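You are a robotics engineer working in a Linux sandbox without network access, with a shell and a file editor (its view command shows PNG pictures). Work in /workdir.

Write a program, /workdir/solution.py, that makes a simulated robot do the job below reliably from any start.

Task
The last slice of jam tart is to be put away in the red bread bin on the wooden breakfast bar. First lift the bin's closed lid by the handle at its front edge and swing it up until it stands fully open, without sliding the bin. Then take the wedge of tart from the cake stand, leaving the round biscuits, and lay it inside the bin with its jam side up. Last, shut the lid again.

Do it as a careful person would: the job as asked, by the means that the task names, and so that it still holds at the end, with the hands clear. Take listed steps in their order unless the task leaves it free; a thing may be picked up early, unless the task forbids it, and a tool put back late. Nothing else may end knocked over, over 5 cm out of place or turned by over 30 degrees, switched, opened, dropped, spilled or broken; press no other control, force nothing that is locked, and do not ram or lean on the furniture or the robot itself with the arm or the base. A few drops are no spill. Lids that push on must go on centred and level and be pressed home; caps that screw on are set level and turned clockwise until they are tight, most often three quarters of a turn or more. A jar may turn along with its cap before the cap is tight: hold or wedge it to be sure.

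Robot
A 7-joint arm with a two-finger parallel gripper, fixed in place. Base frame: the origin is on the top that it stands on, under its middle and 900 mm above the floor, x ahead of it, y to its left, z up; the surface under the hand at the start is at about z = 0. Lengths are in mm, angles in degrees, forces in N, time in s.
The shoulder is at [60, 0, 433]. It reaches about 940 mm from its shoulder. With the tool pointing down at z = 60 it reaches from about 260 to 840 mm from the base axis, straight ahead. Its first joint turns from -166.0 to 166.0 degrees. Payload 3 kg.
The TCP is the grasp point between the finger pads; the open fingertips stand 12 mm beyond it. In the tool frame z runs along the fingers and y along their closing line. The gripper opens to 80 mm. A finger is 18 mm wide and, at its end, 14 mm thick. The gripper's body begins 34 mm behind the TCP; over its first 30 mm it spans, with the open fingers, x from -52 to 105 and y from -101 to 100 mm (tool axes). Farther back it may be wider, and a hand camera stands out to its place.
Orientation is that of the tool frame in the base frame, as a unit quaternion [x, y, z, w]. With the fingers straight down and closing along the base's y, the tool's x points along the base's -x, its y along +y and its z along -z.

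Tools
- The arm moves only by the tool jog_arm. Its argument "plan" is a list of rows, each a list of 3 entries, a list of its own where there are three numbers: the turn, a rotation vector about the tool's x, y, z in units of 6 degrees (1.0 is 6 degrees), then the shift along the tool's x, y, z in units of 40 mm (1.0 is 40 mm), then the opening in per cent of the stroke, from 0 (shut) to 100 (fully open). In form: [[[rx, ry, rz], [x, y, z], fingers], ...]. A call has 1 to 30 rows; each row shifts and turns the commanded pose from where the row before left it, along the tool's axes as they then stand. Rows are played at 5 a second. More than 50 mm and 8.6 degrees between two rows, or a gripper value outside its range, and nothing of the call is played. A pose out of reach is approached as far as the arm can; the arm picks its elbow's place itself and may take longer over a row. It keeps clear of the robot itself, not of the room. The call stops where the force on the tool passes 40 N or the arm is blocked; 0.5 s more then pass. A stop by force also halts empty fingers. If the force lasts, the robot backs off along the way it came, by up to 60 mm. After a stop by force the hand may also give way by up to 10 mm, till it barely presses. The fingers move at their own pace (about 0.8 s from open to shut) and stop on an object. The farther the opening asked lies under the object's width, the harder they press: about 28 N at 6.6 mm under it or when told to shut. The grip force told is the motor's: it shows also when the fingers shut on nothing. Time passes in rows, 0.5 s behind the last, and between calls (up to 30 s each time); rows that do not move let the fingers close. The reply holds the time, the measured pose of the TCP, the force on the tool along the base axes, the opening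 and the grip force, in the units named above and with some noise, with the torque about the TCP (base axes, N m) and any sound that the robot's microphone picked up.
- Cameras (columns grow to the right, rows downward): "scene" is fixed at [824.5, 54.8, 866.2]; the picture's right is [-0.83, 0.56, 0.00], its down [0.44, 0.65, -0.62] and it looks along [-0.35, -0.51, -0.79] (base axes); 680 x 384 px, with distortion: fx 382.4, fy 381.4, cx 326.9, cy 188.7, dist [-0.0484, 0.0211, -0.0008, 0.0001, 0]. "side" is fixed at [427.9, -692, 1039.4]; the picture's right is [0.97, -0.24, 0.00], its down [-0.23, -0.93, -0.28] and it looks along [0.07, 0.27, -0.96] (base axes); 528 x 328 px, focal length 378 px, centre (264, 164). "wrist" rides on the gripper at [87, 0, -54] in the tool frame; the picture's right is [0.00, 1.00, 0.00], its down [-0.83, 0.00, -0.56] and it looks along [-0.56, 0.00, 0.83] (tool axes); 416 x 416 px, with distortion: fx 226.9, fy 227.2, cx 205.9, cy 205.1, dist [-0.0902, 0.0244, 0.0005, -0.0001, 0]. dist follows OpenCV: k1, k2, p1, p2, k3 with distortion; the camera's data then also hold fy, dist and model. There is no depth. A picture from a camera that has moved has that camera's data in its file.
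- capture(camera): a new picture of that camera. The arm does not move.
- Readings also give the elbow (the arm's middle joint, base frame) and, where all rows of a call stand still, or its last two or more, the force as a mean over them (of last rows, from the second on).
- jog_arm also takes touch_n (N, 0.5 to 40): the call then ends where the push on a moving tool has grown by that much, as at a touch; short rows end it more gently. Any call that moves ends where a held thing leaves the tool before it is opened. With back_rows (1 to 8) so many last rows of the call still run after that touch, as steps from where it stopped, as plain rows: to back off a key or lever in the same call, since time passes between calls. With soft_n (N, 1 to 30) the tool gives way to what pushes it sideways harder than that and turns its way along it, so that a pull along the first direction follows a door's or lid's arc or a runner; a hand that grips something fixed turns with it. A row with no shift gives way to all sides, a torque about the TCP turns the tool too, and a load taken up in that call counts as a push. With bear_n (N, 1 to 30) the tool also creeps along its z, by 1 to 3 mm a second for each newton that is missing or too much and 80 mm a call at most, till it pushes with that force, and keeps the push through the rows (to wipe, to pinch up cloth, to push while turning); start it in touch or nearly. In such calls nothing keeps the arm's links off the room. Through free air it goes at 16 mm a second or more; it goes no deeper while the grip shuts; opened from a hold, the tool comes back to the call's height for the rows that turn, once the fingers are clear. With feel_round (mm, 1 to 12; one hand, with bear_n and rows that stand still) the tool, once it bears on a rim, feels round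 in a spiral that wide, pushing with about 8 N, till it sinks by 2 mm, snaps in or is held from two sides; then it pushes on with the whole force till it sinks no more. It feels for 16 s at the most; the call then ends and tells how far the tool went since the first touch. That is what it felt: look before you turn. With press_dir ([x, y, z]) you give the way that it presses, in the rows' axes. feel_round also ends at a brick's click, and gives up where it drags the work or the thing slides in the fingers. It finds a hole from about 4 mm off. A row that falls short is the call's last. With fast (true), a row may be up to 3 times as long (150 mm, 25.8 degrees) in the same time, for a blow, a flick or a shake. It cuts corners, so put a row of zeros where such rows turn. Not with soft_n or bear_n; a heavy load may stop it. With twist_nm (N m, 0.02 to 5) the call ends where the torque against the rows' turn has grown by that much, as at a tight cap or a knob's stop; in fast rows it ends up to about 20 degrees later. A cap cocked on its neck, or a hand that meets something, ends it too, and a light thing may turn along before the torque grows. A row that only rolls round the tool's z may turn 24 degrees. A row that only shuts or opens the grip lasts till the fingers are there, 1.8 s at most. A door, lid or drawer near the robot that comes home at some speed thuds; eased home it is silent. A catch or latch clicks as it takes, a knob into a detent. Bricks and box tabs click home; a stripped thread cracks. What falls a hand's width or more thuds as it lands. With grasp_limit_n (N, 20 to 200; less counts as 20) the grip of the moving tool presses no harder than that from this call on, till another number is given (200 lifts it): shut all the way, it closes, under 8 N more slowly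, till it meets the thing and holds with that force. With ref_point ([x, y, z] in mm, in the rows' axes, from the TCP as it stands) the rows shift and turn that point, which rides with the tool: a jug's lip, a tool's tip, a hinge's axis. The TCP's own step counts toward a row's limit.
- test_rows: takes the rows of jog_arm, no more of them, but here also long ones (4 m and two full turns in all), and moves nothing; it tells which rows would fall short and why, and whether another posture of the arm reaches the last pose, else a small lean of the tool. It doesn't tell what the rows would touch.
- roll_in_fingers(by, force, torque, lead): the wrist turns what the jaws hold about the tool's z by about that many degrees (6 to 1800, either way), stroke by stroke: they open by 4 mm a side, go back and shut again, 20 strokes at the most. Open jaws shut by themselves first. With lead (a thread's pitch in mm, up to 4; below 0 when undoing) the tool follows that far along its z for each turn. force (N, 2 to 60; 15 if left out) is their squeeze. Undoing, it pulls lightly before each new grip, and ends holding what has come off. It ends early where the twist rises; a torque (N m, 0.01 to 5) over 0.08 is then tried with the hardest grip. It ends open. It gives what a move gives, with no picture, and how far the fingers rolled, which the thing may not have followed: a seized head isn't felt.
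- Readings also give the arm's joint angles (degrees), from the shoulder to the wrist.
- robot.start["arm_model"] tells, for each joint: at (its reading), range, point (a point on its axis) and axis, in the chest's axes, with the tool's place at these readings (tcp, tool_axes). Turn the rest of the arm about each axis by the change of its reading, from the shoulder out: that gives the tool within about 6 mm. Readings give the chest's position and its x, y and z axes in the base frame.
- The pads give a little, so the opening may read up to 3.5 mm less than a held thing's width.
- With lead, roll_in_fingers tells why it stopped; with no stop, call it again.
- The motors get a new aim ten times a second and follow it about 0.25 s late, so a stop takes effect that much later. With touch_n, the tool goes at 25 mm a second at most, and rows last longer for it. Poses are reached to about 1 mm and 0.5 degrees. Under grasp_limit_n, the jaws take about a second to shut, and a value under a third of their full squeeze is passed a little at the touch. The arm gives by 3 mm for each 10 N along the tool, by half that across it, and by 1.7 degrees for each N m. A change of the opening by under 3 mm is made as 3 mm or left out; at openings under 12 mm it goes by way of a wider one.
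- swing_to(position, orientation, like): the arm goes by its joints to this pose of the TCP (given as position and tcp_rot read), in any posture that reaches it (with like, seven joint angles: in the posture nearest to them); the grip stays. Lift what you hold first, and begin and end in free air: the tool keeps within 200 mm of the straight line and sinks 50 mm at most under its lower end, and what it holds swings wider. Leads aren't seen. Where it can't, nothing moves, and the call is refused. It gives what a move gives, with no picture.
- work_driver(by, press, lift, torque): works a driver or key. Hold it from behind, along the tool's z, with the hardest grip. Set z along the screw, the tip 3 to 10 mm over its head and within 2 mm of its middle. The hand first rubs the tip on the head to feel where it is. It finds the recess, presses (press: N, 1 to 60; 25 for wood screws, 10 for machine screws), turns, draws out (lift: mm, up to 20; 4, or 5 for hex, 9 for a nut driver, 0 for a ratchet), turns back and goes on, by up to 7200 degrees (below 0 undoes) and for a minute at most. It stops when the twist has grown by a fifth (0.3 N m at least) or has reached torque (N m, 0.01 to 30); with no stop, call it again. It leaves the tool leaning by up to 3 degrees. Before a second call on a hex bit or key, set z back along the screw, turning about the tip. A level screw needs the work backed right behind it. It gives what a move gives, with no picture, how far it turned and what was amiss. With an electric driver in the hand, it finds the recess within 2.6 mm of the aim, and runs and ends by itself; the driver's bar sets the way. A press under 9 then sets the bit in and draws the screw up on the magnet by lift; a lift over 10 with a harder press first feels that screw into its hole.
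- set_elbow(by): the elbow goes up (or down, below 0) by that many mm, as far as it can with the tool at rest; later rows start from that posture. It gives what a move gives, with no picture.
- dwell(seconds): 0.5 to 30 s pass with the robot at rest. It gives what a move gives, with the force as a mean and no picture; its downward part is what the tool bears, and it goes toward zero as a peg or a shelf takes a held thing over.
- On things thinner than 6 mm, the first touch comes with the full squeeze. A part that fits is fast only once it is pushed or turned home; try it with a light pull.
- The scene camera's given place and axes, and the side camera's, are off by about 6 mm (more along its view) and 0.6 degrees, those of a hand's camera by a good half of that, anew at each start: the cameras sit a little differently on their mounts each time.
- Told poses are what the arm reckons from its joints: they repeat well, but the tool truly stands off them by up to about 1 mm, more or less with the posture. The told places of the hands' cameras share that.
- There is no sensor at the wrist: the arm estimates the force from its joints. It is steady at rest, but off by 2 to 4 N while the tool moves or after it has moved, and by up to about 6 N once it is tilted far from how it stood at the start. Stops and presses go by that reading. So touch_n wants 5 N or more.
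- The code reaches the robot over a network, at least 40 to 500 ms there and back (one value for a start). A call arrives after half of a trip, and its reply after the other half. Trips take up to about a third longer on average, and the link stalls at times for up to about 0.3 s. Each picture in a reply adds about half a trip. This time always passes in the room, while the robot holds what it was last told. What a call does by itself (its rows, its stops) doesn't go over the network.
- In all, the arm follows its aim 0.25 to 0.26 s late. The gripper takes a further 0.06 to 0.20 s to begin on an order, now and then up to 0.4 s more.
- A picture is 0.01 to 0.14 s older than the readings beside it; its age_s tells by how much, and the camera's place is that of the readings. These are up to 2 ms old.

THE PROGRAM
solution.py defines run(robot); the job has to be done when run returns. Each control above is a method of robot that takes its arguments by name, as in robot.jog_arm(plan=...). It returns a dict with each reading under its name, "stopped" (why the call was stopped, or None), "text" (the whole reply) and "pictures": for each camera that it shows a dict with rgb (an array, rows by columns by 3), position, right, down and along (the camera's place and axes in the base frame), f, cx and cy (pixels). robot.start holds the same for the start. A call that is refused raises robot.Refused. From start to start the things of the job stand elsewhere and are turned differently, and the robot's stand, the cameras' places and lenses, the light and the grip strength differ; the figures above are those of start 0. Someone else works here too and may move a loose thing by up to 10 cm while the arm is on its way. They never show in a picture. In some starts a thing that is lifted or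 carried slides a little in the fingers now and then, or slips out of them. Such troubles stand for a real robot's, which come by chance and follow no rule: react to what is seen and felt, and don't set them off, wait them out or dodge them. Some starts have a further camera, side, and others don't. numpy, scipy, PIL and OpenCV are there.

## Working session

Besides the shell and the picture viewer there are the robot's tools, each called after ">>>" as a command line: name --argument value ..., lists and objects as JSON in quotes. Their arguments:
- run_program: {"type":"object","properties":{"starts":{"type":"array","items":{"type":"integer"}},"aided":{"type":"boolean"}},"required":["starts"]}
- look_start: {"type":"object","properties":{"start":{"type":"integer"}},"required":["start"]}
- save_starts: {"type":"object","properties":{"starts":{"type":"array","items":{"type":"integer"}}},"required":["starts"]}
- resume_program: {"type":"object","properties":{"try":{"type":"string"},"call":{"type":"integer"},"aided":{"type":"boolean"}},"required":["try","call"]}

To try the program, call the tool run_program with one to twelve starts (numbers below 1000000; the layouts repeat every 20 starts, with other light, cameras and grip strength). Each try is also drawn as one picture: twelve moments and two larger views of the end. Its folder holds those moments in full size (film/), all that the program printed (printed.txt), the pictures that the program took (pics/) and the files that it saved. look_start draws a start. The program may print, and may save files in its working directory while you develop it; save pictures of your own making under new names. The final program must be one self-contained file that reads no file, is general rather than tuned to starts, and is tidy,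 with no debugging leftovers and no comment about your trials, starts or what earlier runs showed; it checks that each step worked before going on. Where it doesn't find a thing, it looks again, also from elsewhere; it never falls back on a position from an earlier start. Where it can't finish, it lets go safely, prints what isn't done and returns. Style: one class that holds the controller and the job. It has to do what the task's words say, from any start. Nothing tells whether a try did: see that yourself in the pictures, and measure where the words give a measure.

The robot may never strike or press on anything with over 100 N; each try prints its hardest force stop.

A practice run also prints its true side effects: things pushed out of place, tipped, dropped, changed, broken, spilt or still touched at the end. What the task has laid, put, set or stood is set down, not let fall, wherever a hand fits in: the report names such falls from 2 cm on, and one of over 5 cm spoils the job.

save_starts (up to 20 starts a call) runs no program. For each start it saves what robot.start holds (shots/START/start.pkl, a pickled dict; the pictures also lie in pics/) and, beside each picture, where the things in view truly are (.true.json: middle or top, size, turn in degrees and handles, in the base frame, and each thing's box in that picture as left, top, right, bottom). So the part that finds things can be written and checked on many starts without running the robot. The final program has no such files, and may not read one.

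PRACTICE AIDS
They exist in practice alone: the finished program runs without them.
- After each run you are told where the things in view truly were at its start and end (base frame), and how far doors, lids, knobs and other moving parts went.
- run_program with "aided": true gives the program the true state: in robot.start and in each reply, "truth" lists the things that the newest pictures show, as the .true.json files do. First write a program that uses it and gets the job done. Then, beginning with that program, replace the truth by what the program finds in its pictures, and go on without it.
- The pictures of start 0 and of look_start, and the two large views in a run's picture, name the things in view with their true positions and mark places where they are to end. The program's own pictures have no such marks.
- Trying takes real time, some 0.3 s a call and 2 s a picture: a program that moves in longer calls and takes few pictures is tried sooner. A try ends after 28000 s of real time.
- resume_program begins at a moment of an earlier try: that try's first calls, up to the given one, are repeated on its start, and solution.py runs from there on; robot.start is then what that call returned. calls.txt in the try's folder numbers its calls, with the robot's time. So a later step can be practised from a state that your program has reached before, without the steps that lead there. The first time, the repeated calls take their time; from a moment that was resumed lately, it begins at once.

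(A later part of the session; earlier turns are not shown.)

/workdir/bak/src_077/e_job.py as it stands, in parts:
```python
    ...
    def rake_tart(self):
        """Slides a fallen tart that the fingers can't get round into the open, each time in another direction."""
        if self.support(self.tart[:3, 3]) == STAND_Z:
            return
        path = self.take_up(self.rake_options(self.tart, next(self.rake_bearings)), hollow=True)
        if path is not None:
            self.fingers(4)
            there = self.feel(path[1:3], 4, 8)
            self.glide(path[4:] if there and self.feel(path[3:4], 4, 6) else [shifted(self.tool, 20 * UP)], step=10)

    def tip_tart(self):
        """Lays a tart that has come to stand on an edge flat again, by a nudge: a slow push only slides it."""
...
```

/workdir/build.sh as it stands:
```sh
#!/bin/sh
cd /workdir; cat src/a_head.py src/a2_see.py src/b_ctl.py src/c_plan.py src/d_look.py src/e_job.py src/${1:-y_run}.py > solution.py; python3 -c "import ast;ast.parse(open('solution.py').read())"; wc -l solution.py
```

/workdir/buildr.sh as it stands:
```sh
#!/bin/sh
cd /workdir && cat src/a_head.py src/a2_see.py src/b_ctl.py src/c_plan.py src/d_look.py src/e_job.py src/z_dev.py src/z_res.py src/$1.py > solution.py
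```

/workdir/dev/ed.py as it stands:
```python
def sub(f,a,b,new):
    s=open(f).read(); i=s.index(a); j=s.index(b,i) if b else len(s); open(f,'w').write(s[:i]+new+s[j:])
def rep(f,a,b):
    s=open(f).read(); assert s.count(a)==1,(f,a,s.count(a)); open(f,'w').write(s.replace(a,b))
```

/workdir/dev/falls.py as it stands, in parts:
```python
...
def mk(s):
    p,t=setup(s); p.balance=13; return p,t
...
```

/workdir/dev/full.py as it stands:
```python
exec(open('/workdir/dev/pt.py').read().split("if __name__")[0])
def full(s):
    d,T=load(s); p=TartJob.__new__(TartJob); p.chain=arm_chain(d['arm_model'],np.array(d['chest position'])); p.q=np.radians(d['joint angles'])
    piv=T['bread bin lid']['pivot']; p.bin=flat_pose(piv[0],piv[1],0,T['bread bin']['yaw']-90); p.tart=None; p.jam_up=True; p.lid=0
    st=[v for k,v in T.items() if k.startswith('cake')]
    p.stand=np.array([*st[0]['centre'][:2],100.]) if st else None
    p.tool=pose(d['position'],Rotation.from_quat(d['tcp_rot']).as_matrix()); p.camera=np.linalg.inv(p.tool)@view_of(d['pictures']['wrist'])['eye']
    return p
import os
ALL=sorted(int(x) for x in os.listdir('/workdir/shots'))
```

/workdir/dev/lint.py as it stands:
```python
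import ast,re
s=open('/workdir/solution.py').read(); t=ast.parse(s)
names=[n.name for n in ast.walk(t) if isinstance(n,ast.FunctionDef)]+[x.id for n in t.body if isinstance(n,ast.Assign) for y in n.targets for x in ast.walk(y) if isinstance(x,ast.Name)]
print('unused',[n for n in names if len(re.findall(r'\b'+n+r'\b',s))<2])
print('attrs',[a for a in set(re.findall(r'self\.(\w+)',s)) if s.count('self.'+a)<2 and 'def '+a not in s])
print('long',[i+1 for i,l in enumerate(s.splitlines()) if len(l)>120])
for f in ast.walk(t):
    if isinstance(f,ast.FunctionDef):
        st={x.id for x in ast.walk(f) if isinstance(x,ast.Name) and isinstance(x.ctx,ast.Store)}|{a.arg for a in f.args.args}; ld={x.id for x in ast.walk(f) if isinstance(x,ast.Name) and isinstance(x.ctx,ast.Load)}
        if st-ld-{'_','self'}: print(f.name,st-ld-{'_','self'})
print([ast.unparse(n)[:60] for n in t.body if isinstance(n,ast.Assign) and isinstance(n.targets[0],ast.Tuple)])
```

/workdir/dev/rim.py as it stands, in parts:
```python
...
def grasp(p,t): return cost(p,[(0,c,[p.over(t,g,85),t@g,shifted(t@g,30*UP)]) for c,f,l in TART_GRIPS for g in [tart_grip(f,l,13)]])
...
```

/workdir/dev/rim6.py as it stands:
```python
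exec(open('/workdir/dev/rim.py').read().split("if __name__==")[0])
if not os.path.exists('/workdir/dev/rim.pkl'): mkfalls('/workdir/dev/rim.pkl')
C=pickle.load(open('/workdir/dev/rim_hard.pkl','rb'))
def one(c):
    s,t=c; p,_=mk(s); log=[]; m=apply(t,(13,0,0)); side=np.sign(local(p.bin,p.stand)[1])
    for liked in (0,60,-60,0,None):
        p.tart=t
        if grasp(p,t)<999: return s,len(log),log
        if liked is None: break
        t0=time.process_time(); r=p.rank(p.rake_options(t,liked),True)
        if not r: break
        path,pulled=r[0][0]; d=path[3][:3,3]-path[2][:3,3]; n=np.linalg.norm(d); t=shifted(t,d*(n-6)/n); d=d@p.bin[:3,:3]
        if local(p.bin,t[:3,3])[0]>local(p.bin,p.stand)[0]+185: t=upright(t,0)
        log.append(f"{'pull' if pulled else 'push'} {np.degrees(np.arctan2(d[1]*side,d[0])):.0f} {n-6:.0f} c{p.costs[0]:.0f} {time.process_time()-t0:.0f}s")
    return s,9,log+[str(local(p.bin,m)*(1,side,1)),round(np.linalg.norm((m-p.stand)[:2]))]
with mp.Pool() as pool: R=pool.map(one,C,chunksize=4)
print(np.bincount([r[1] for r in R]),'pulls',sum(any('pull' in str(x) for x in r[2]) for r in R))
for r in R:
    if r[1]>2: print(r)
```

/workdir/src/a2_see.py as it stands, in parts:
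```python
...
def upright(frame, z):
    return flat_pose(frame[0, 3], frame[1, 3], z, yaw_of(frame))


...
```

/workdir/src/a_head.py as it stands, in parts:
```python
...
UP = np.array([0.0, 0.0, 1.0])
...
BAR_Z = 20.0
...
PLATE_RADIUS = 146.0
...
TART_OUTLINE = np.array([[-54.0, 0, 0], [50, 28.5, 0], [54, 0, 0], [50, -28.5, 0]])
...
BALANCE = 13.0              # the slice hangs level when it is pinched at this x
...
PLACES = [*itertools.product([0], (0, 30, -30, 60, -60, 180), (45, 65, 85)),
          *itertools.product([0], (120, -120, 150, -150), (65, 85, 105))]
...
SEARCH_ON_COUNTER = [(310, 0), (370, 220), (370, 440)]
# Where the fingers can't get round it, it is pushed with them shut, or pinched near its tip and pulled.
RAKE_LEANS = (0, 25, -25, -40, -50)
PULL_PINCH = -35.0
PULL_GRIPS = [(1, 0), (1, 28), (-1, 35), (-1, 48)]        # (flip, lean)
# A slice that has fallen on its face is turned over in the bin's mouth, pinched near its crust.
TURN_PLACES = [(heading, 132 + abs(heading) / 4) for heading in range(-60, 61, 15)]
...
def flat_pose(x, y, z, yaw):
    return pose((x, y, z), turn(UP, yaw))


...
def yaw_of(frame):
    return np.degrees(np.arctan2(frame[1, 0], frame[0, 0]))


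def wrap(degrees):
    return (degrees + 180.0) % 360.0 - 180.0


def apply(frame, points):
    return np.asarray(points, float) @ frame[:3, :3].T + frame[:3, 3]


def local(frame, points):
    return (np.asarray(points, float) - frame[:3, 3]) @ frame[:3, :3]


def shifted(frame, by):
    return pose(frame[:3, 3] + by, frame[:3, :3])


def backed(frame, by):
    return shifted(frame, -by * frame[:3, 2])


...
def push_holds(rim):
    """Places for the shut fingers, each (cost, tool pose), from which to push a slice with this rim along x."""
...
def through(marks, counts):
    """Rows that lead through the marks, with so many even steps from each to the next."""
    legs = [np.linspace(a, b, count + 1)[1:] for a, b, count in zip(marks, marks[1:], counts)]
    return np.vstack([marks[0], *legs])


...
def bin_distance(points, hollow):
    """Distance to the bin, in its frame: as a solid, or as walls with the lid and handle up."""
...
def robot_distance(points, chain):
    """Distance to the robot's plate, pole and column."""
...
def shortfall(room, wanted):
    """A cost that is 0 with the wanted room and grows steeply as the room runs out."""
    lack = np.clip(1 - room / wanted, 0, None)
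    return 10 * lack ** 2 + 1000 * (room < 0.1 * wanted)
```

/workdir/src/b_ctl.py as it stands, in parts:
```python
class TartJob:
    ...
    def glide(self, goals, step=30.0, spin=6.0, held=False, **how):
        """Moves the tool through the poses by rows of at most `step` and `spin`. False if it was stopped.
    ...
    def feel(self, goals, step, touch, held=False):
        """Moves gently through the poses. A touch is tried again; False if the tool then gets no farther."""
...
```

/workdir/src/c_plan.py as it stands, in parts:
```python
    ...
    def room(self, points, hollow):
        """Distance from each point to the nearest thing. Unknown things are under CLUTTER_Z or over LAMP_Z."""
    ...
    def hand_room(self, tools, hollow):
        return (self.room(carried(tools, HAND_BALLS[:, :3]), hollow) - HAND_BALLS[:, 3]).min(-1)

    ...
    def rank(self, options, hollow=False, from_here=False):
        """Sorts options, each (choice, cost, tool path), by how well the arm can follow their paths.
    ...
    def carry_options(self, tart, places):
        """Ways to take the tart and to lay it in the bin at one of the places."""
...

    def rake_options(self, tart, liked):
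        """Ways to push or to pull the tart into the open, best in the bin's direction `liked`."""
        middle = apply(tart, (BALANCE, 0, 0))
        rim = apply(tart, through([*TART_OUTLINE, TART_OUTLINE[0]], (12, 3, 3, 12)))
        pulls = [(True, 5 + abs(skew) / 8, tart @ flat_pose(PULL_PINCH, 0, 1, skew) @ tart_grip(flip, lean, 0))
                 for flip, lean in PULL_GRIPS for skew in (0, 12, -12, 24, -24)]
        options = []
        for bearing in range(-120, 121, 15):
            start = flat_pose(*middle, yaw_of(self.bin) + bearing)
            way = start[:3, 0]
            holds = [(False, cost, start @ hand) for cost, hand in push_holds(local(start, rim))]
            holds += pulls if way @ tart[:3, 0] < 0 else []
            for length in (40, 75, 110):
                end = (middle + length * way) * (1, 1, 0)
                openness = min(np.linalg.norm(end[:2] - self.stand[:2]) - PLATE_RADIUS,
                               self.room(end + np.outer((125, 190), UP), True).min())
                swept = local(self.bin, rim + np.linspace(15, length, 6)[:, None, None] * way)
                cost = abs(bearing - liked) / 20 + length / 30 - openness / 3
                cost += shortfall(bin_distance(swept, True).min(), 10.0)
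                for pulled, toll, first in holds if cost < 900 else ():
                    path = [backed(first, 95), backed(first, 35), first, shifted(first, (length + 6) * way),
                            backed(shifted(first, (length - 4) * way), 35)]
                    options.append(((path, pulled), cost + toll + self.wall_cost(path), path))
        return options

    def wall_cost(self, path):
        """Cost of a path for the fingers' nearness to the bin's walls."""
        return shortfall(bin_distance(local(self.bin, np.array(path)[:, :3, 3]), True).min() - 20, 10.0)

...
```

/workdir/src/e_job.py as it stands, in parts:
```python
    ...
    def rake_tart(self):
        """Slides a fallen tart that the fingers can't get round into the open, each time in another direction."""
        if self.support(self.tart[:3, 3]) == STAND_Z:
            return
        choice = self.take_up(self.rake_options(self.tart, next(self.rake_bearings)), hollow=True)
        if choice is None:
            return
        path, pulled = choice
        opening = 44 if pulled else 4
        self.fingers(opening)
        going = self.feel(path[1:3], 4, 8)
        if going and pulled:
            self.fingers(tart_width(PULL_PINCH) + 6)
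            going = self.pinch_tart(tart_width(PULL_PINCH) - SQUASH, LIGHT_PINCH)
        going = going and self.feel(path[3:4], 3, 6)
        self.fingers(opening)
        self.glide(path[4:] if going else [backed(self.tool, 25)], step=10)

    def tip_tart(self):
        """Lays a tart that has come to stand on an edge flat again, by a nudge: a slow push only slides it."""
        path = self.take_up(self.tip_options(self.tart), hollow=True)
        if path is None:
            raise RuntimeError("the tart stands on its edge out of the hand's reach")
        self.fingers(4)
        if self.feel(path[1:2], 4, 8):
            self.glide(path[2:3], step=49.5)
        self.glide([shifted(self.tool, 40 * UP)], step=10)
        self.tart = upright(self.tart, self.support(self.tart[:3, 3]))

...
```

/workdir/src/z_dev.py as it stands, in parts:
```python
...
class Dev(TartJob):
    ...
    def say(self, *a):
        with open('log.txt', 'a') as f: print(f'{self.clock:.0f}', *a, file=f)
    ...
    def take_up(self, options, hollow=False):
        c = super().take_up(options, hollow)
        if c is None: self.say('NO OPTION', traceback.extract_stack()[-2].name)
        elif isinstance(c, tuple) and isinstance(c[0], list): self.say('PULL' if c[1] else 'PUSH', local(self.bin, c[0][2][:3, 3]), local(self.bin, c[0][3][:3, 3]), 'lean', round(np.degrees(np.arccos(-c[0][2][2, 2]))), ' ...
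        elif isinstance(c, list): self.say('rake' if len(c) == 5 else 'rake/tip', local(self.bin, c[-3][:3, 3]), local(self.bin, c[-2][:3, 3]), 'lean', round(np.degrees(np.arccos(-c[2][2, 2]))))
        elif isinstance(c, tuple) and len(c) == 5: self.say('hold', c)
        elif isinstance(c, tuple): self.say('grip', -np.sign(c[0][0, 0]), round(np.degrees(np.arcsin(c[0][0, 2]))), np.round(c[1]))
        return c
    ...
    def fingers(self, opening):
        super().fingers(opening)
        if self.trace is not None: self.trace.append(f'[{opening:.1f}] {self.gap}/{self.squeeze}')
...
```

```bash
cd /workdir && cat > /tmp/e.py <<'EOF'
import sys; sys.path.insert(0,'dev')
from ed import *
rep('src/a_head.py','''# Where the fingers can't get round it, it is pushed with them shut, or pinched near its tip and pulled.
RAKE_LEANS = (0, 25, -25, -40, -50)
PULL_PINCH = -35.0
PULL_GRIPS = [(1, 0), (1, 28), (-1, 35), (-1, 48)]        # (flip, lean)
''','''RAKE_LEANS = (0, 25, -25, -40, -50)     # where the fingers can't get round it, it is pushed with them shut
''')
sub('src/c_plan.py','    def rake_options','    def wall_cost','''    def rake_options(self, tart, liked):
        """Ways to slide the tart into the open with the shut fingers, best in the bin's direction `liked`."""
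        middle = apply(tart, (BALANCE, 0, 0))
        rim = apply(tart, through([*TART_OUTLINE, TART_OUTLINE[0]], (12, 3, 3, 12)))
        options = []
        for bearing in range(-120, 121, 15):
            start = flat_pose(*middle, yaw_of(self.bin) + bearing)
            way = start[:3, 0]
            holds = [(toll, start @ hand) for toll, hand in push_holds(local(start, rim))]
            for length in (40, 75, 110):
                end = (middle + length * way) * (1, 1, 0)
                openness = min(np.linalg.norm(end[:2] - self.stand[:2]) - PLATE_RADIUS,
                               self.room(end + np.outer((125, 190), UP), True).min())
                swept = local(self.bin, rim + np.linspace(15, length, 6)[:, None, None] * way)
                cost = abs(bearing - liked) / 20 + length / 30 - openness / 3
                cost += shortfall(bin_distance(swept, True).min(), 10.0)
                for toll, first in holds if cost < 900 else ():
                    path = [backed(first, 95), backed(first, 35), first, shifted(first, (length + 6) * way),
                            backed(shifted(first, (length - 4) * way), 35)]
                    options.append((path, cost + toll + self.wall_cost(path), path))
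        return options

''')
sub('src/e_job.py','        choice = self.take_up(self.rake_options','    def tip_tart','''        path = self.take_up(self.rake_options(self.tart, next(self.rake_bearings)), hollow=True)
        if path is not None:
            self.fingers(4)
            pushed = self.feel(path[1:3], 4, 8) and self.feel(path[3:4], 3, 6)
            self.glide(path[4:] if pushed else [backed(self.tool, 25)], step=10)

''')
rep('src/z_dev.py',"""        elif isinstance(c, tuple) and isinstance(c[0], list): self.say('PULL' if c[1] else 'PUSH', local(self.bin, c[0][2][:3, 3]), local(self.bin, c[0][3][:3, 3]), 'lean', round(np.degrees(np.arccos(-c[0][2][2, 2]))), 'room', self.hand_room(np.array(c[0]), True))
""","")
rep('dev/rim6.py',"path,pulled=r[0][0];","path,pulled=r[0][0],False;")
EOF
python3 /tmp/e.py && ./build.sh && cat dev/rim.py && (time OMP_NUM_THREADS=1 timeout 570 python3 dev/rim6.py)
```

```text
1594 solution.py
exec(open('/workdir/dev/falls.py').read().split("if __name__")[0])
def mkfalls(name):
    rng=np.random.default_rng(2); C=[]
    for s in range(20):
        p,t=mk(s); p.tart=t
        (g,route),_=p.rank(p.carry_options(t,PLACES),hollow=True)[0]
        way=p.carry_path(t,np.eye(4),route); n=0
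        while n<30:
            i=rng.integers(2,7); w=between(way[i],way[i+1],10)[rng.integers(10)]
            if np.linalg.norm(apply(w,(13,0,0))[:2]-p.stand[:2])<145: continue
            pos=w[:3,3]+np.append(rng.normal(0,28,2),0); yaw=yaw_of(w)+(rng.normal(0,40) if rng.random()<.8 else rng.uniform(0,360))
            z=0 if local(p.bin,pos)[0]>local(p.bin,p.stand)[0]+175 else BAR_Z
            f=flat_pose(*pos[:2],z,yaw); c=apply(f,through([*TART_OUTLINE,TART_OUTLINE[0]],(12,3,3,12)))
            if robot_distance(c,p.chain).min()<2 or bin_distance(local(p.bin,c+8*UP),False).min()<1 or np.linalg.norm(c[:,:2]-p.stand[:2],axis=1).min()<60: continue
            C.append((s,f)); n+=1
    pickle.dump(C,open(name,'wb'))
def grasp(p,t): return cost(p,[(0,c,[p.over(t,g,85),t@g,shifted(t@g,30*UP)]) for c,f,l in TART_GRIPS for g in [tart_grip(f,l,13)]])
ENDS=[(-1,50,-25),(-1,50,-10),(-1,25,-30),(1,25,-30),(1,0,-30),(1,-50,30),(1,-50,44),(1,-25,44),(-1,-25,44),(-1,0,44),(1,-50,-25),(-1,50,44),(-1,0,-30),(1,0,44)]
def pull(p,t,f,l,x):
    g=t@tart_grip(f,l,x); o=[]
    for b in range(-75,76,25):
        way=p.bin[:3,:3]@turn(UP,b)[:,0]
        if way@t[:3,0]*np.sign(x)<0.2: continue
        last=shifted(g,70*way); o.append((b,0,[backed(shifted(g,25*UP),70),shifted(g,25*UP),g,last,shifted(last,25*UP)]))
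    return cost(p,o)
def one(c):
    s,t=c; p,_=mk(s); p.tart=t
    g=grasp(p,t)
    if g<999: return [g]+[np.inf]*(1+len(ENDS))
    return [g,cost(p,p.rake_options(t,0))]+[pull(p,t,*e) for e in ENDS]
if __name__=='__main__':
    if not os.path.exists('/workdir/dev/rim.pkl'): mkfalls('/workdir/dev/rim.pkl')
    C=pickle.load(open('/workdir/dev/rim.pkl','rb'))
    with mp.Pool() as pool: R=np.array(pool.map(one,C,chunksize=8))
    pickle.dump(R,open('/workdir/dev/rim_R.pkl','wb')); ok=np.isfinite(R)
    print(len(C),'no grasp',(~ok[:,0]).sum(),'no rake either',(~ok[:,:2].any(1)).sum(),'nothing',(~ok.any(1)).sum())
    left=~ok[:,:2].any(1)
    for e,col in zip(ENDS,ok[:,2:].T): print(e,col.sum(),(col&left).sum())
    while True:
        k=(ok[left,2:]).sum(0).argmax()
        if not ok[left,2+k].any(): break
        left&=~ok[:,2+k]; print('take',ENDS[k],left.sum())
[  0 119  18   3   0   0   0   0   0  38] pulls 0
(0, 3, ['push 45 75 c8 3s', 'push -15 40 c-10 3s', 'push -75 110 c-35 3s'])
(0, 3, ['push 45 40 c13 3s', 'push 30 75 c6 3s', 'push -75 110 c-21 3s'])
(2, 9, ['push 90 40 c29 2s', 'push -120 40 c29 3s', '[193. 273.  20.]', 159])
(2, 9, ['push -105 40 c4 2s', 'push 75 40 c7 2s', 'push -105 40 c1 3s', 'push 75 40 c10 2s', '[222. 298.  20.]', 158])
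(3, 9, ['push -120 40 c7 3s', 'push 120 40 c16 2s', '[202. 315.  20.]', 150])
(3, 9, ['push -120 75 c1 3s', 'push 120 40 c2 2s', '[217. 314.  20.]', 159])
(3, 9, ['push 120 40 c43 3s', '[189. 345.  20.]', 118])
(4, 9, ['push -120 75 c4 3s', 'push 120 40 c11 2s', '[197. 346.  20.]', 154])
(5, 9, ['[123. 417.  20.]', 108])
(6, 9, ['push -120 75 c10 2s', '[170. 335.  20.]', 126])
(6, 9, ['push -120 40 c16 2s', '[174. 334.  20.]', 129])
(6, 9, ['push -105 75 c2 2s', 'push 120 40 c3 2s', 'push 120 40 c27 2s', '[185. 308.  20.]', 157])
(6, 9, ['[157. 375.  20.]', 87])
(6, 9, ['push -105 75 c3 2s', 'push 120 40 c6 2s', '[181. 313.  20.]', 150])
(6, 9, ['push -120 75 c15 2s', '[176. 351.  20.]', 118])
(7, 9, ['push -105 40 c1 2s', 'push 90 75 c20 2s', 'push 90 40 c34 2s', '[189. 319.  20.]', 160])
(9, 9, ['push -105 40 c10 2s', 'push 120 40 c17 2s', '[154. 304.  20.]', 155])
(9, 9, ['push -105 40 c7 2s', '[157. 315.  20.]', 149])
(9, 9, ['[153. 259.  20.]', 190])
(10, 9, ['push 120 40 c29 2s', 'push 120 40 c41 3s', '[176. 323.  20.]', 143])
(11, 9, ['push -120 75 c16 2s', 'push 120 40 c21 2s', '[208. 308.  20.]', 132])
(11, 9, ['push -120 40 c22 3s', 'push 120 40 c27 3s', 'push 120 40 c51 3s', '[213. 321.  20.]', 127])
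(12, 9, ['push -120 75 c18 3s', '[166. 368.  20.]', 121])
(13, 9, ['push -105 75 c13 2s', 'push 120 40 c18 2s', '[179. 312.  20.]', 125])
(14, 9, ['push 120 40 c38 2s', '[139. 285.  20.]', 143])
(14, 9, ['push -120 40 c9 2s', '[143. 285.  20.]', 146])
(14, 9, ['push 120 40 c40 2s', '[134. 299.  20.]', 130])
(15, 9, ['push 105 40 c32 2s', '[182. 348.  20.]', 128])
(15, 9, ['[119. 320.  20.]', 113])
(16, 9, ['push -105 75 c5 2s', 'push 105 40 c2 2s', 'push 105 40 c22 2s', 'push 120 40 c39 2s', '[214. 295.  20.]', 146])
(16, 9, ['push -105 40 c2 2s', 'push 90 40 c3 2s', 'push -105 40 c2 2s', 'push 90 40 c13 1s', '[216. 274.  20.]', 162])
(17, 3, ['push -90 40 c12 2s', 'push 75 40 c5 2s', 'push -75 110 c-6 2s'])
(17, 9, ['push -105 75 c10 2s', 'push 120 40 c10 2s', '[187. 326.  20.]', 149])
(17, 9, ['push -120 40 c13 2s', '[186. 334.  20.]', 142])
(18, 9, ['push -120 40 c0 2s', 'push 120 40 c10 2s', '[184. 309.  20.]', 158])
(18, 9, ['push -105 75 c-6 2s', 'push 120 40 c-8 2s', 'push 120 40 c14 2s', '[210. 310.  20.]', 168])
(18, 9, ['push -120 40 c9 2s', '[185. 323.  20.]', 145])
(19, 9, ['push 60 110 c15 2s', 'push 75 110 c-12 2s', 'push 90 40 c6 2s', '[217. 299.  20.]', 117])
(19, 9, ['push 60 110 c5 2s', 'push 60 110 c-20 2s', 'push 90 40 c-31 2s', 'push 75 40 c-23 2s', '[230. 295.  20.]', 130])
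(19, 9, ['push 60 110 c21 2s', 'push 75 110 c-6 2s', 'push 90 40 c-6 2s', '[209. 283.  20.]', 119])
(19, 9, ['push -120 40 c23 2s', 'push 105 40 c25 2s', 'push 120 40 c49 2s', '[206. 269.  20.]', 127])
real	6m11.230s
user	10m37.869s
sys	1m15.022s
```

```bash
cd /workdir && python3 dev/lint.py; cp -r src bak/src_082; ./buildr.sh r11; ls runs | tail -12
```

```text
unused ['__init__']
attrs []
long []
['TART_GRID, TART_PARTS = tart_plan()']
072_start278
072_start279
073_start275
073_start277
074_start275
075_start275
076_start271
077_start271
078_start271
079_start271
080_start271
081_start271
```

>>> resume_program --try "076_start271" --call 92 --aided true

```text
start 271: the program crashed; ended at 376 s after 141 calls; force stops 0; side effects: tart slice was dropped, not set down; picture: runs/082_start271/film.png
truly, at the start (base frame, mm): bread bin lid middle [347.0, -133.0, 136.0], turned to -0.0 degrees (shut 0.0, open 78.0); jam tart slice middle [291.0, -569.0, 109.0], turned -74.0 degrees; bread bin middle [414.0, -134.0, 113.0], turned -91.0 degrees
truly, at the end (base frame, mm): bread bin lid middle [538.0, -136.0, 160.0], turned to 78.0 degrees (shut 0.0, open 78.0); jam tart slice middle [282.0, -400.0, 29.0], turned -11.0 degrees; bread bin top [422.0, -134.0, 30.0], turned -91.0 degrees; bread bin middle [413.0, -134.0, 113.0], turned -91.0 degrees; dipped biscuit middle [339.0, -487.0, 106.0], turned -106.0 degrees; dipped biscuit middle [365.0, -505.0, 117.0], turned -104.0 degrees; cake stand middle [335.0, -548.0, 63.0], turned -86.0 degrees; chocolate chip biscuit middle [355.0, -545.0, 106.0], turned -106.0 degrees; cocoa biscuit middle [392.0, -594.0, 106.0], turned -106.0 degrees; calculator key 7 middle [-44.0, -520.0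, 16.0], slid to -0.0 (shut 0.0, open 3.0); calculator key 8 middle [-39.0, -544.0, 16.0], slid to -0.0 (shut 0.0, open 3.0); calculator key 9 middle [-34.0, -567.0, 16.0], slid to -0.0 (shut 0.0, open 3.0); calculator key 4 middle [-68.0, -525.0, 16.0], slid to -0.0 (shut 0.0, open 3.0); calculator divide key middle [-29.0, -591.0, 16.0], slid to -0.0 (shut 0.0, open 3.0); calculator middle [-51.0, -558.0, 7.0], turned -78.0 degrees; calculator key 5 middle [-63.0, -549.0, 16.0], slid to -0.0 (shut 0.0, open 3.0)
truly, parts that move: bread bin lid turns from 0 (shut) to 78 (open) degrees: -0 at the start, -0 to 78 on the way, 78 at the end; calculator key 7 slides from 0 (shut) to 3 (open) mm: -0 at the start, -0 to -0 on the way, -0 at the end; calculator key 8 slides from 0 (shut) to 3 (open) mm: -0 at the start, -0 to -0 on the way, -0 at the end; calculator key 9 slides from 0 (shut) to 3 (open) mm: -0 at the start, -0 to -0 on the way, -0 at the end; calculator divide key slides from 0 (shut) to 3 (open) mm: -0 at the start, -0 to -0 on the way, -0 at the end; calculator key 4 slides from 0 (shut) to 3 (open) mm: -0 at the start, -0 to -0 on the way, -0 at the end; calculator key 5 slides from 0 (shut) to 3 (open) mm: -0 at the start, -0 to -0 on the way, -0 at the end; calculator key 1 slides from 0 (shut) to 3 (open) mm: -0 at the start, -0 to -0 on the way, -0 at the end
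Traceback (most recent call last):
  File "solution.py", line 1709, in run
    try: job.put_tart(); print('Done: in')
         ~~~~~~~~~~~~^^
  File "solution.py", line 1555, in put_tart
    raise RuntimeError("the tart could not be laid in with its jam side up")
RuntimeError: the tart could not be laid in with its jam side up
```

```bash
cd /workdir && cat runs/082_start271/log.txt | cut -c1-200 | head -70
```

```text
133 #0 tart True sh 0.94 up d [42.9 19.2  0.  39.5] err [ 0.  -0.5 -0.5 -0.5]
144 measured True [194.5 297.5  20. ] head -175 up [0. 0.] true tilt 0 err [-0.3 -0.3 -0.5 -0.4]
144 NO OPTION move_tart
155 rake [217.7 334.9  38.1] [194.7 295.1  38.1] lean 50
170 detour [[-113.0, 45.0, 32.0, 134.0, 130.0, 29.0, -13.0], [-114.0, 44.0, 31.0, 135.0, 128.0, 29.0, -16.0], [-113.0, 39.0, 27.0, 135.0, 122.0, 27.0, -18.0], [-111.0, 29.0, 22.0, 137.0, 114.0, 33.0, 
182 swing True [ 37.6  -0.1 -37.6  -0.1   0.8   0.5  -0.8] None
182 #3 tart True sh 0.84 up d [ 26.1  29.5   0.  -17.9] err [-0.2  0.2 -0.5 -0.3]
190 measured True [171.6 266.   20. ] head 167 up [0. 0.] true tilt 0 err [-0.5 -0.1 -0.5 -0.2]
190 NO OPTION move_tart
190 NO OPTION rake_tart
199 #6 tart True sh 0.94 up d [0.5 0.4 0.  0.2] err [ 0.   0.3 -0.5 -0. ]
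205 measured True [171.7 265.9  20. ] head 167 up [0. 0.] true tilt 0 err [-0.7 -0.  -0.5 -0.2]
205 NO OPTION move_tart
205 NO OPTION rake_tart
214 #9 tart True sh 0.92 up d [0.7 0.2 0.  0. ] err [ 0.   0.2 -0.5 -0.2]
220 measured True [171.9 266.   20. ] head 167 up [0. 0.] true tilt 0 err [-0.8 -0.1 -0.5 -0.2]
220 NO OPTION rake_tart
227 #12 tart True sh 0.93 up d [0.9 0.7 0.  0. ] err [ 0.1  0.6 -0.5 -0.1]
233 measured True [171.7 265.9  20. ] head 168 up [0. 0.] true tilt 0 err [-0.7 -0.  -0.5 -0.1]
233 NO OPTION move_tart
233 NO OPTION rake_tart
241 #15 tart True sh 0.93 up d [ 0.4  0.2  0.  -0. ] err [-0.3  0.2 -0.5 -0.1]
247 measured True [171.8 265.9  20. ] head 167 up [0. 0.] true tilt 0 err [-0.8 -0.  -0.5 -0.2]
247 NO OPTION move_tart
247 NO OPTION rake_tart
256 #18 tart True sh 0.91 up d [0.7 0.4 0.  0.1] err [-0.1  0.4 -0.5 -0.2]
262 measured True [171.9 265.8  20. ] head 167 up [0. 0.] true tilt 0 err [-0.9  0.  -0.5 -0.2]
262 NO OPTION rake_tart
269 #21 tart True sh 0.93 up d [1.3 0.3 0.  0.1] err [ 0.4  0.3 -0.5 -0.1]
276 measured True [171.9 266.1  20. ] head 168 up [0. 0.] true tilt 0 err [-0.8 -0.2 -0.5 -0.1]
276 NO OPTION move_tart
276 NO OPTION rake_tart
284 #24 tart True sh 0.93 up d [ 1.   0.7  0.  -0.1] err [ 0.2  0.5 -0.5 -0.2]
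291 measured True [171.7 265.8  20. ] head 168 up [0. 0.] true tilt 0 err [-0.7  0.  -0.5 -0.1]
291 NO OPTION move_tart
291 NO OPTION rake_tart
299 #27 tart True sh 0.94 up d [ 0.9  0.4  0.  -0.1] err [ 0.2  0.4 -0.5 -0.2]
305 measured True [171.7 265.9  20. ] head 167 up [0. 0.] true tilt 0 err [-0.7 -0.  -0.5 -0.2]
305 NO OPTION rake_tart
312 #30 tart True sh 0.93 up d [0.7 0.5 0.  0. ] err [ 0.1  0.5 -0.5 -0.1]
318 measured True [171.8 265.9  20. ] head 167 up [0. 0.] true tilt 0 err [-0.8 -0.  -0.5 -0.2]
318 NO OPTION move_tart
318 NO OPTION rake_tart
327 #33 tart True sh 0.91 up d [ 0.9  0.2  0.  -0. ] err [ 0.1  0.2 -0.5 -0.2]
334 measured True [171.8 266.   20. ] head 167 up [0. 0.] true tilt 0 err [-0.7 -0.1 -0.5 -0.2]
334 NO OPTION move_tart
334 NO OPTION rake_tart
342 #36 tart True sh 0.93 up d [ 0.9  0.6  0.  -0. ] err [ 0.2  0.4 -0.5 -0.2]
348 measured True [171.8 266.   20. ] head 167 up [0. 0.] true tilt 0 err [-0.8 -0.1 -0.5 -0.2]
348 NO OPTION rake_tart
355 #39 tart True sh 0.91 up d [ 0.7  0.3  0.  -0.2] err [-0.1  0.1 -0.5 -0.4]
361 measured True [171.8 266.   20. ] head 167 up [0. 0.] true tilt 0 err [-0.7 -0.1 -0.5 -0.3]
361 NO OPTION move_tart
361 NO OPTION rake_tart
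370 #42 tart True sh 0.93 up d [0.9 0.5 0.  0.1] err [ 0.2  0.4 -0.5 -0.2]
376 measured True [171.7 266.   20. ] head 167 up [0. 0.] true tilt 0 err [-0.6 -0.1 -0.5 -0.2]
```

View /workdir/runs/082_start271/film.png

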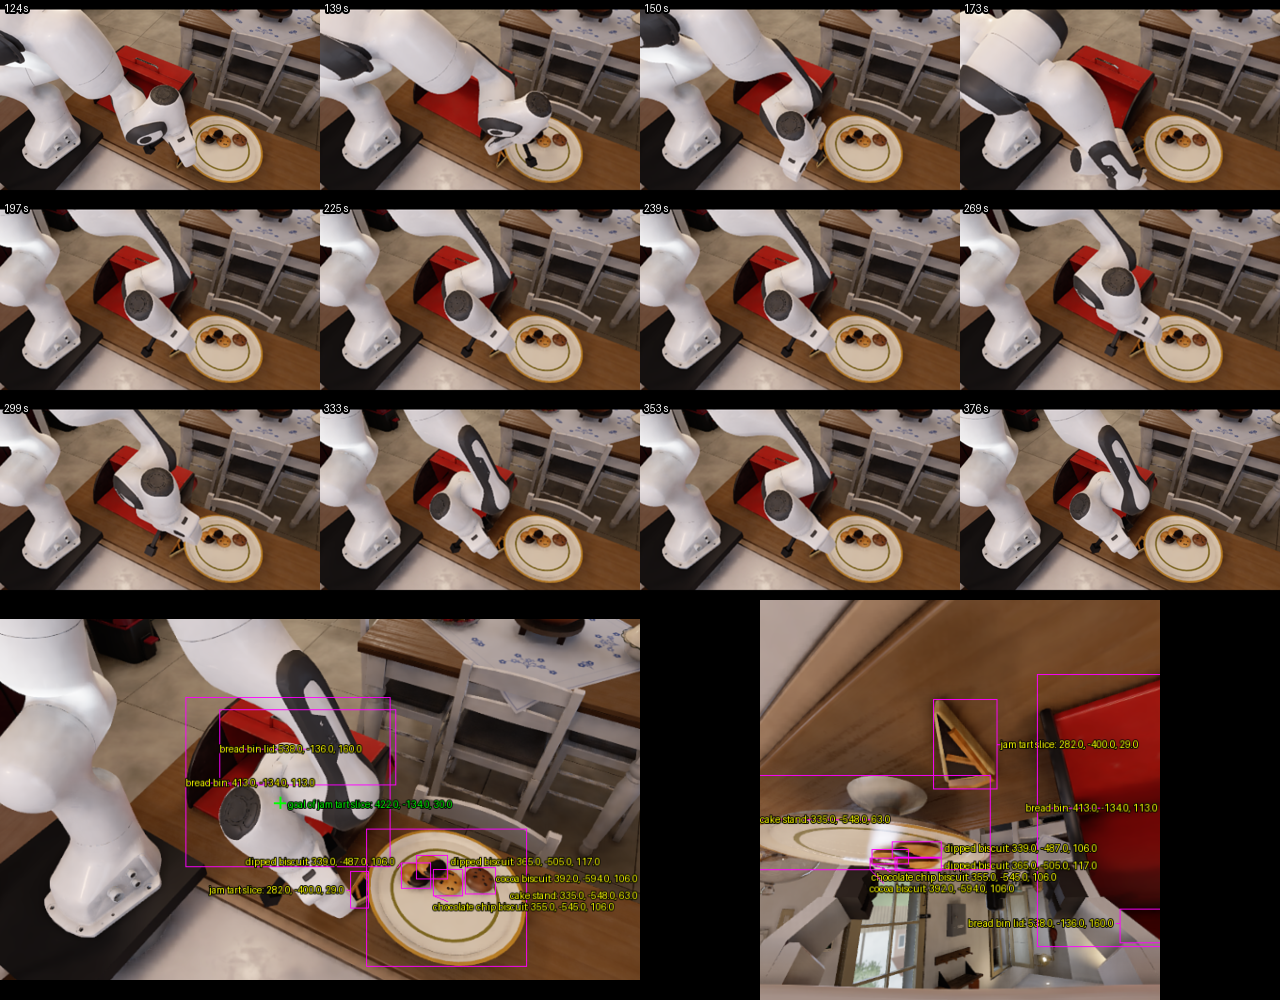

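```bash
cd /workdir && ./build.sh && cat dev/falls.py dev/slips.py && cat > /tmp/g.py <<'EOF'
exec(open('/workdir/dev/falls.py').read().split("if __name__")[0])
for s in range(20):
    p,t=mk(s); p.tart=t; side=np.sign(local(p.bin,p.stand)[1]); S=(1,side,1)
    (g,route),_=p.rank(p.carry_options(t,PLACES),hollow=True)[0]
    print(s,'side',side,'stand',(local(p.bin,p.stand)*S)[:2],'tart',(local(p.bin,t[:3,3])*S)[:2],round(side*wrap(yaw_of(t)-yaw_of(p.bin))),'robot',(local(p.bin,np.zeros(3))*S)[:2],np.round(route,1))
EOF
OMP_NUM_THREADS=1 python3 /tmp/g.py
```

```text
1594 solution.py
exec(open('/workdir/dev/full.py').read())
import multiprocessing as mp, sys
def mk(s):
    p,t=setup(s); p.balance=13; return p,t
def make():
    rng=np.random.default_rng(1); C=[]
    for s in range(20):
        p,t=mk(s); p.tart=t
        (g,route),_=p.rank(p.carry_options(t,PLACES),hollow=True)[0]
        way=p.carry_path(t,np.eye(4),route); n=0; print(s,np.round(route,1),round(p.costs[0],1),flush=True)
        while n<40:
            i=rng.integers(2,14); w=between(way[i],way[i+1],10)[rng.integers(10)]
            pos=w[:3,3]+np.append(rng.normal(0,18,2),0); yaw=yaw_of(w)+(rng.normal(0,25) if rng.random()<.85 else rng.uniform(0,360))
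            z=p.support(pos)
            if z==BAR_Z and local(p.bin,pos)[0]>270: z=0
            f=flat_pose(*pos[:2],z,yaw); c=apply(f,through([*TART_OUTLINE,TART_OUTLINE[0]],(12,3,3,12)))
            if robot_distance(c,p.chain).min()<2 or bin_distance(local(p.bin,c+8*UP),True).min()<1: continue
            C.append((s,f)); n+=1
    pickle.dump(C,open('/workdir/dev/falls.pkl','wb'))
def cost(p,o):
    r=p.rank(o,hollow=True); return p.costs[0] if r else np.inf
def one(c):
    s,t=c; p,_=mk(s); p.tart=t
    g=cost(p,[(0,c,[p.over(t,g,85),t@g,shifted(t@g,30*UP)]) for c,f,l in TART_GRIPS for g in [tart_grip(f,l,13)]])
    return g,(cost(p,p.carry_options(t,PLACES)) if g<999 else np.inf)
if __name__=='__main__':
    if not os.path.exists('/workdir/dev/falls.pkl'): make()
    C=pickle.load(open('/workdir/dev/falls.pkl','rb'))
    with mp.Pool() as pool: R=np.array(pool.map(one,C,chunksize=8))
    pickle.dump(R,open(f'/workdir/dev/falls_{sys.argv[1]}.pkl','wb')); S=np.array([c[0] for c in C])
    for s in range(20): print(s,'no grasp',np.isinf(R[S==s,0]).sum(),'no carry',np.isinf(R[S==s,1]).sum(),'dear',((R[S==s,1]>R[S==s,0]+12)&np.isfinite(R[S==s,1])).sum())
    print(np.isinf(R).mean(0)*100)
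import glob,re,numpy as np,sys
rows=[]
for f in sorted(glob.glob('runs/*/log.txt')):
    n=int(f.split('/')[1][:3])
    if n<int(sys.argv[1]): continue
    L=open(f).read().splitlines(); out=[]
    for i,l in enumerate(L):
        if ' pinch True' in l:
            F=[float(x) for x in re.findall(r'/(-?[\d.]+)',l)]; m=np.mean(F[-5:]); t0=int(l.split()[0]); res='ok'; held=[]
            for k in L[i+1:]:
                if re.search(r'#\d+ held .*/',k): held.append(float(re.findall(r'/(-?[\d.]+)',k)[0]))
                if 'held thing' in k and res=='ok': tl=int(k.split()[0])
                if 'LOST' in k: res=f'LOST{len(held)}'; break
                if ' tart ' in k: break
            out.append(f'{m:.1f}:{res}'); rows.append((m,res!='ok',len(out)))
    if out: print(f.split('/')[1],*out)
r=np.array(rows)
for a,b in ((0,1),(1,1.2),(1.2,1.4),(1.4,1.7),(1.7,2.2),(2.2,9)):
    k=(r[:,0]>=a)&(r[:,0]<b); print(a,b,k.sum(),r[k,1].mean().round(2) if k.any() else '')
0 side 1.0 stand [167. 382.] tart [211. 390.] 95 robot [885.  33.] [-95.  85. 285. 120.   1.]
1 side 1.0 stand [ 83. 504.] tart [122. 523.] 101 robot [837.  35.] [ 79.  85. 285. 120.   1.]
2 side 1.0 stand [110. 409.] tart [163. 422.] 92 robot [ 849. -127.] [ 28. 105. 285. 120.   1.]
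3 side 1.0 stand [131. 448.] tart [180. 457.] 91 robot [824.  46.] [ 89.  85. 285. 120.   1.]
4 side 1.0 stand [ 92. 459.] tart [133. 461.] 102 robot [843. 127.] [ 78.  85. 285. 120.   1.]
5 side 1.0 stand [ 66. 509.] tart [106. 527.] 102 robot [811. 242.] [ 78.  85. 285. 120.   1.]
6 side 1.0 stand [ 95. 436.] tart [138. 459.] 102 robot [ 365. -240.] [ 78.  85. 285. 120.   1.]
7 side 1.0 stand [ 84. 440.] tart [134. 460.] 102 robot [842. 235.] [ 48. 105. 285. 120.   1.]
8 side 1.0 stand [ 36. 477.] tart [ 96. 467.] -86 robot [794. 129.] [ 86.  85. 285. 120.   1.]
9 side 1.0 stand [ 51. 419.] tart [ 96. 430.] 100 robot [805. 170.] [ 80.  85. 285. 120.   1.]
10 side 1.0 stand [ 94. 440.] tart [136. 460.] 102 robot [845. 257.] [ 48. 105. 285. 120.   1.]
11 side 1.0 stand [114. 400.] tart [159. 437.] 107 robot [ 460. -127.] [103. 105. 285. 120.   1.]
12 side 1.0 stand [ 74. 446.] tart [131. 461.] 102 robot [910. 252.] [108. 105. 285. 120.   1.]
13 side 1.0 stand [ 89. 399.] tart [126. 419.] 107 robot [ 413. -270.] [ 73.  85. 285. 120.   1.]
14 side 1.0 stand [ 31. 379.] tart [ 80. 402.] 109 robot [821.  83.] [ 71.  85. 285. 120.   1.]
15 side 1.0 stand [ 81. 426.] tart [126. 441.] 100 robot [819. 178.] [ 80.  85. 285. 120.   1.]
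16 side 1.0 stand [107. 393.] tart [145. 413.] 104 robot [ 447. -328.] [106. 105. 285. 120.   1.]
17 side 1.0 stand [ 93. 441.] tart [137. 460.] 102 robot [877. 104.] [ 48. 105. 285. 120.   1.]
18 side 1.0 stand [122. 454.] tart [171. 480.] 98 robot [ 351. -232.] [ 82.  85. 285. 120.   1.]
19 side 1.0 stand [117. 360.] tart [155. 387.] 102 robot [ 364. -342.] [108. 105. 285. 120.   1.]
```

```bash
cd /workdir && cat dev/full.py && cat > dev/rim7.py <<'EOF'
exec(open('/workdir/dev/rim.py').read().split("if __name__==")[0])
def falls(out,dy):
    rng=np.random.default_rng(3); C=[]; Ls=[]
    for s in range(20):
        p,t=mk(s); x,y,_=local(p.bin,t[:3,3]); h=wrap(yaw_of(t)-yaw_of(p.bin)); spin={0:-95,2:28,7:48,10:48,17:48}.get(s,85)
        marks=np.array([(x,y,0),(out,max(215,y-dy),.6),(.75*285+30,54,1)])
        seg=np.linalg.norm(np.diff(marks[:,:2],axis=0),axis=1); cum=np.r_[0,seg.cumsum()]; Ls.append(cum[-1])
        for d in np.arange(3,cum[-1],7.0):
            w=[np.interp(d,cum,marks[:,k]) for k in range(3)]; w0=apply(p.bin,(w[0],w[1],0))
            if w[1]<170: break
            if np.linalg.norm(w0[:2]-p.stand[:2])<140: continue
            for _ in range(20):
                pos=w0+np.append(rng.normal(0,28,2),0); yaw=yaw_of(t)+spin*w[2]+(rng.normal(0,40) if rng.random()<.8 else rng.uniform(0,360))
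                z=0 if local(p.bin,pos)[0]>local(p.bin,p.stand)[0]+175 else BAR_Z
                f=flat_pose(*pos[:2],z,yaw); c=apply(f,through([*TART_OUTLINE,TART_OUTLINE[0]],(12,3,3,12)))
                if robot_distance(c,p.chain).min()<2 or bin_distance(local(p.bin,c+8*UP),False).min()<1 or np.linalg.norm(c[:,:2]-p.stand[:2],axis=1).min()<60: continue
                C.append((s,f)); break
    return C,np.mean(Ls)
def one(c):
    s,t=c; p,_=mk(s); n=0
    for liked in (0,60,-60,0,None):
        p.tart=t
        if grasp(p,t)<999: return n
        if liked is None: break
        r=p.rank(p.rake_options(t,liked),True)
        if not r: break
        path=r[0][0]; d=path[3][:3,3]-path[2][:3,3]; m=np.linalg.norm(d); t=shifted(t,d*(m-6)/m); n+=1
        if local(p.bin,t[:3,3])[0]>local(p.bin,p.stand)[0]+185: t=upright(t,0)
    return 9
for out,dy in eval(sys.argv[1]):
    C,L=falls(out,dy)
    with mp.Pool() as pool: R=np.array(pool.map(one,C,chunksize=4))
    print(out,dy,'length',round(L),'falls',len(C),np.bincount(R),'by layout',np.bincount([c[0] for c,r in zip(C,R) if r==9],minlength=20),flush=True)
EOF
OMP_NUM_THREADS=1 nohup python3 dev/rim7.py "[(285,999),(285,120),(285,50),(310,90)]" > /tmp/rim7.txt 2>&1 &
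sleep 560; cat /tmp/rim7.txt
```

```text
exec(open('/workdir/dev/pt.py').read().split("if __name__")[0])
def full(s):
    d,T=load(s); p=TartJob.__new__(TartJob); p.chain=arm_chain(d['arm_model'],np.array(d['chest position'])); p.q=np.radians(d['joint angles'])
    piv=T['bread bin lid']['pivot']; p.bin=flat_pose(piv[0],piv[1],0,T['bread bin']['yaw']-90); p.tart=None; p.jam_up=True; p.lid=0
    st=[v for k,v in T.items() if k.startswith('cake')]
    p.stand=np.array([*st[0]['centre'][:2],100.]) if st else None
    p.tool=pose(d['position'],Rotation.from_quat(d['tcp_rot']).as_matrix()); p.camera=np.linalg.inv(p.tool)@view_of(d['pictures']['wrist'])['eye']
    return p
import os
ALL=sorted(int(x) for x in os.listdir('/workdir/shots'))
285 999 length 443 falls 577 [386 118  26   5   1   0   0   0   0  41] by layout [1 0 4 2 1 0 1 2 0 4 3 2 2 3 2 2 3 3 4 2]
```

```bash
sleep 575; cat /tmp/rim7.txt
```

```text
285 999 length 443 falls 577 [386 118  26   5   1   0   0   0   0  41] by layout [1 0 4 2 1 0 1 2 0 4 3 2 2 3 2 2 3 3 4 2]
285 120 length 468 falls 690 [476 151  29   4   2   0   0   0   0  28] by layout [1 0 3 3 0 0 4 0 0 1 3 1 0 2 3 1 3 0 1 2]
```

```bash
sleep 500; cat /tmp/rim7.txt
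```

```text
285 999 length 443 falls 577 [386 118  26   5   1   0   0   0   0  41] by layout [1 0 4 2 1 0 1 2 0 4 3 2 2 3 2 2 3 3 4 2]
285 120 length 468 falls 690 [476 151  29   4   2   0   0   0   0  28] by layout [1 0 3 3 0 0 4 0 0 1 3 1 0 2 3 1 3 0 1 2]
```

```bash
sleep 575; cat /tmp/rim7.txt
```

```text
285 999 length 443 falls 577 [386 118  26   5   1   0   0   0   0  41] by layout [1 0 4 2 1 0 1 2 0 4 3 2 2 3 2 2 3 3 4 2]
285 120 length 468 falls 690 [476 151  29   4   2   0   0   0   0  28] by layout [1 0 3 3 0 0 4 0 0 1 3 1 0 2 3 1 3 0 1 2]
285 50 length 503 falls 816 [540 209  21   2   0   0   0   0   0  44] by layout [2 2 2 4 1 2 1 1 0 2 1 4 0 2 2 3 6 2 3 4]
```

```bash
sleep 300; cat /tmp/rim7.txt
```

```text
285 999 length 443 falls 577 [386 118  26   5   1   0   0   0   0  41] by layout [1 0 4 2 1 0 1 2 0 4 3 2 2 3 2 2 3 3 4 2]
285 120 length 468 falls 690 [476 151  29   4   2   0   0   0   0  28] by layout [1 0 3 3 0 0 4 0 0 1 3 1 0 2 3 1 3 0 1 2]
285 50 length 503 falls 816 [540 209  21   2   0   0   0   0   0  44] by layout [2 2 2 4 1 2 1 1 0 2 1 4 0 2 2 3 6 2 3 4]
310 90 length 506 falls 812 [588 169  33   1   2   0   0   0   0  19] by layout [0 1 1 0 0 2 1 2 0 2 1 0 0 1 3 0 2 0 1 2]
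```

```bash
cd /workdir && cat > /tmp/e.py <<'EOF'
import sys; sys.path.insert(0,'dev')
from ed import *
rep('src/c_plan.py','''                    path = [backed(first, 95), backed(first, 35), first, shifted(first, (length + 6) * way),
                            backed(shifted(first, (length - 4) * way), 35)]
''','''                    last, eased = shifted(first, (length + 6) * way), shifted(first, (length - 4) * way)
                    path = [backed(first, 95), backed(first, 35), first, last, backed(eased, 35), backed(eased, 95)]
''')
rep('src/z_dev.py',"self.say('rake' if len(c) == 5 else 'rake/tip', local(self.bin, c[-3][:3, 3]), local(self.bin, c[-2][:3, 3]),","self.say('rake' if len(c) == 6 else 'tip', local(self.bin, c[len(c) // 2 - 1][:3, 3]), local(self.bin, c[len(c) // 2][:3, 3]),")
EOF
python3 /tmp/e.py && ./build.sh && (time OMP_NUM_THREADS=1 timeout 570 python3 dev/rim6.py | head -3)
```

```text
1594 solution.py
[  0 115  21   3   0   0   0   0   0  39] pulls 0
(0, 3, ['push 45 75 c9 3s', 'push 75 40 c-5 3s', 'push -60 110 c-22 3s'])
(0, 3, ['push 45 40 c13 3s', 'push 30 75 c6 3s', 'push -90 110 c-11 3s'])
real	7m47.558s
user	13m6.725s
sys	1m45.206s
```

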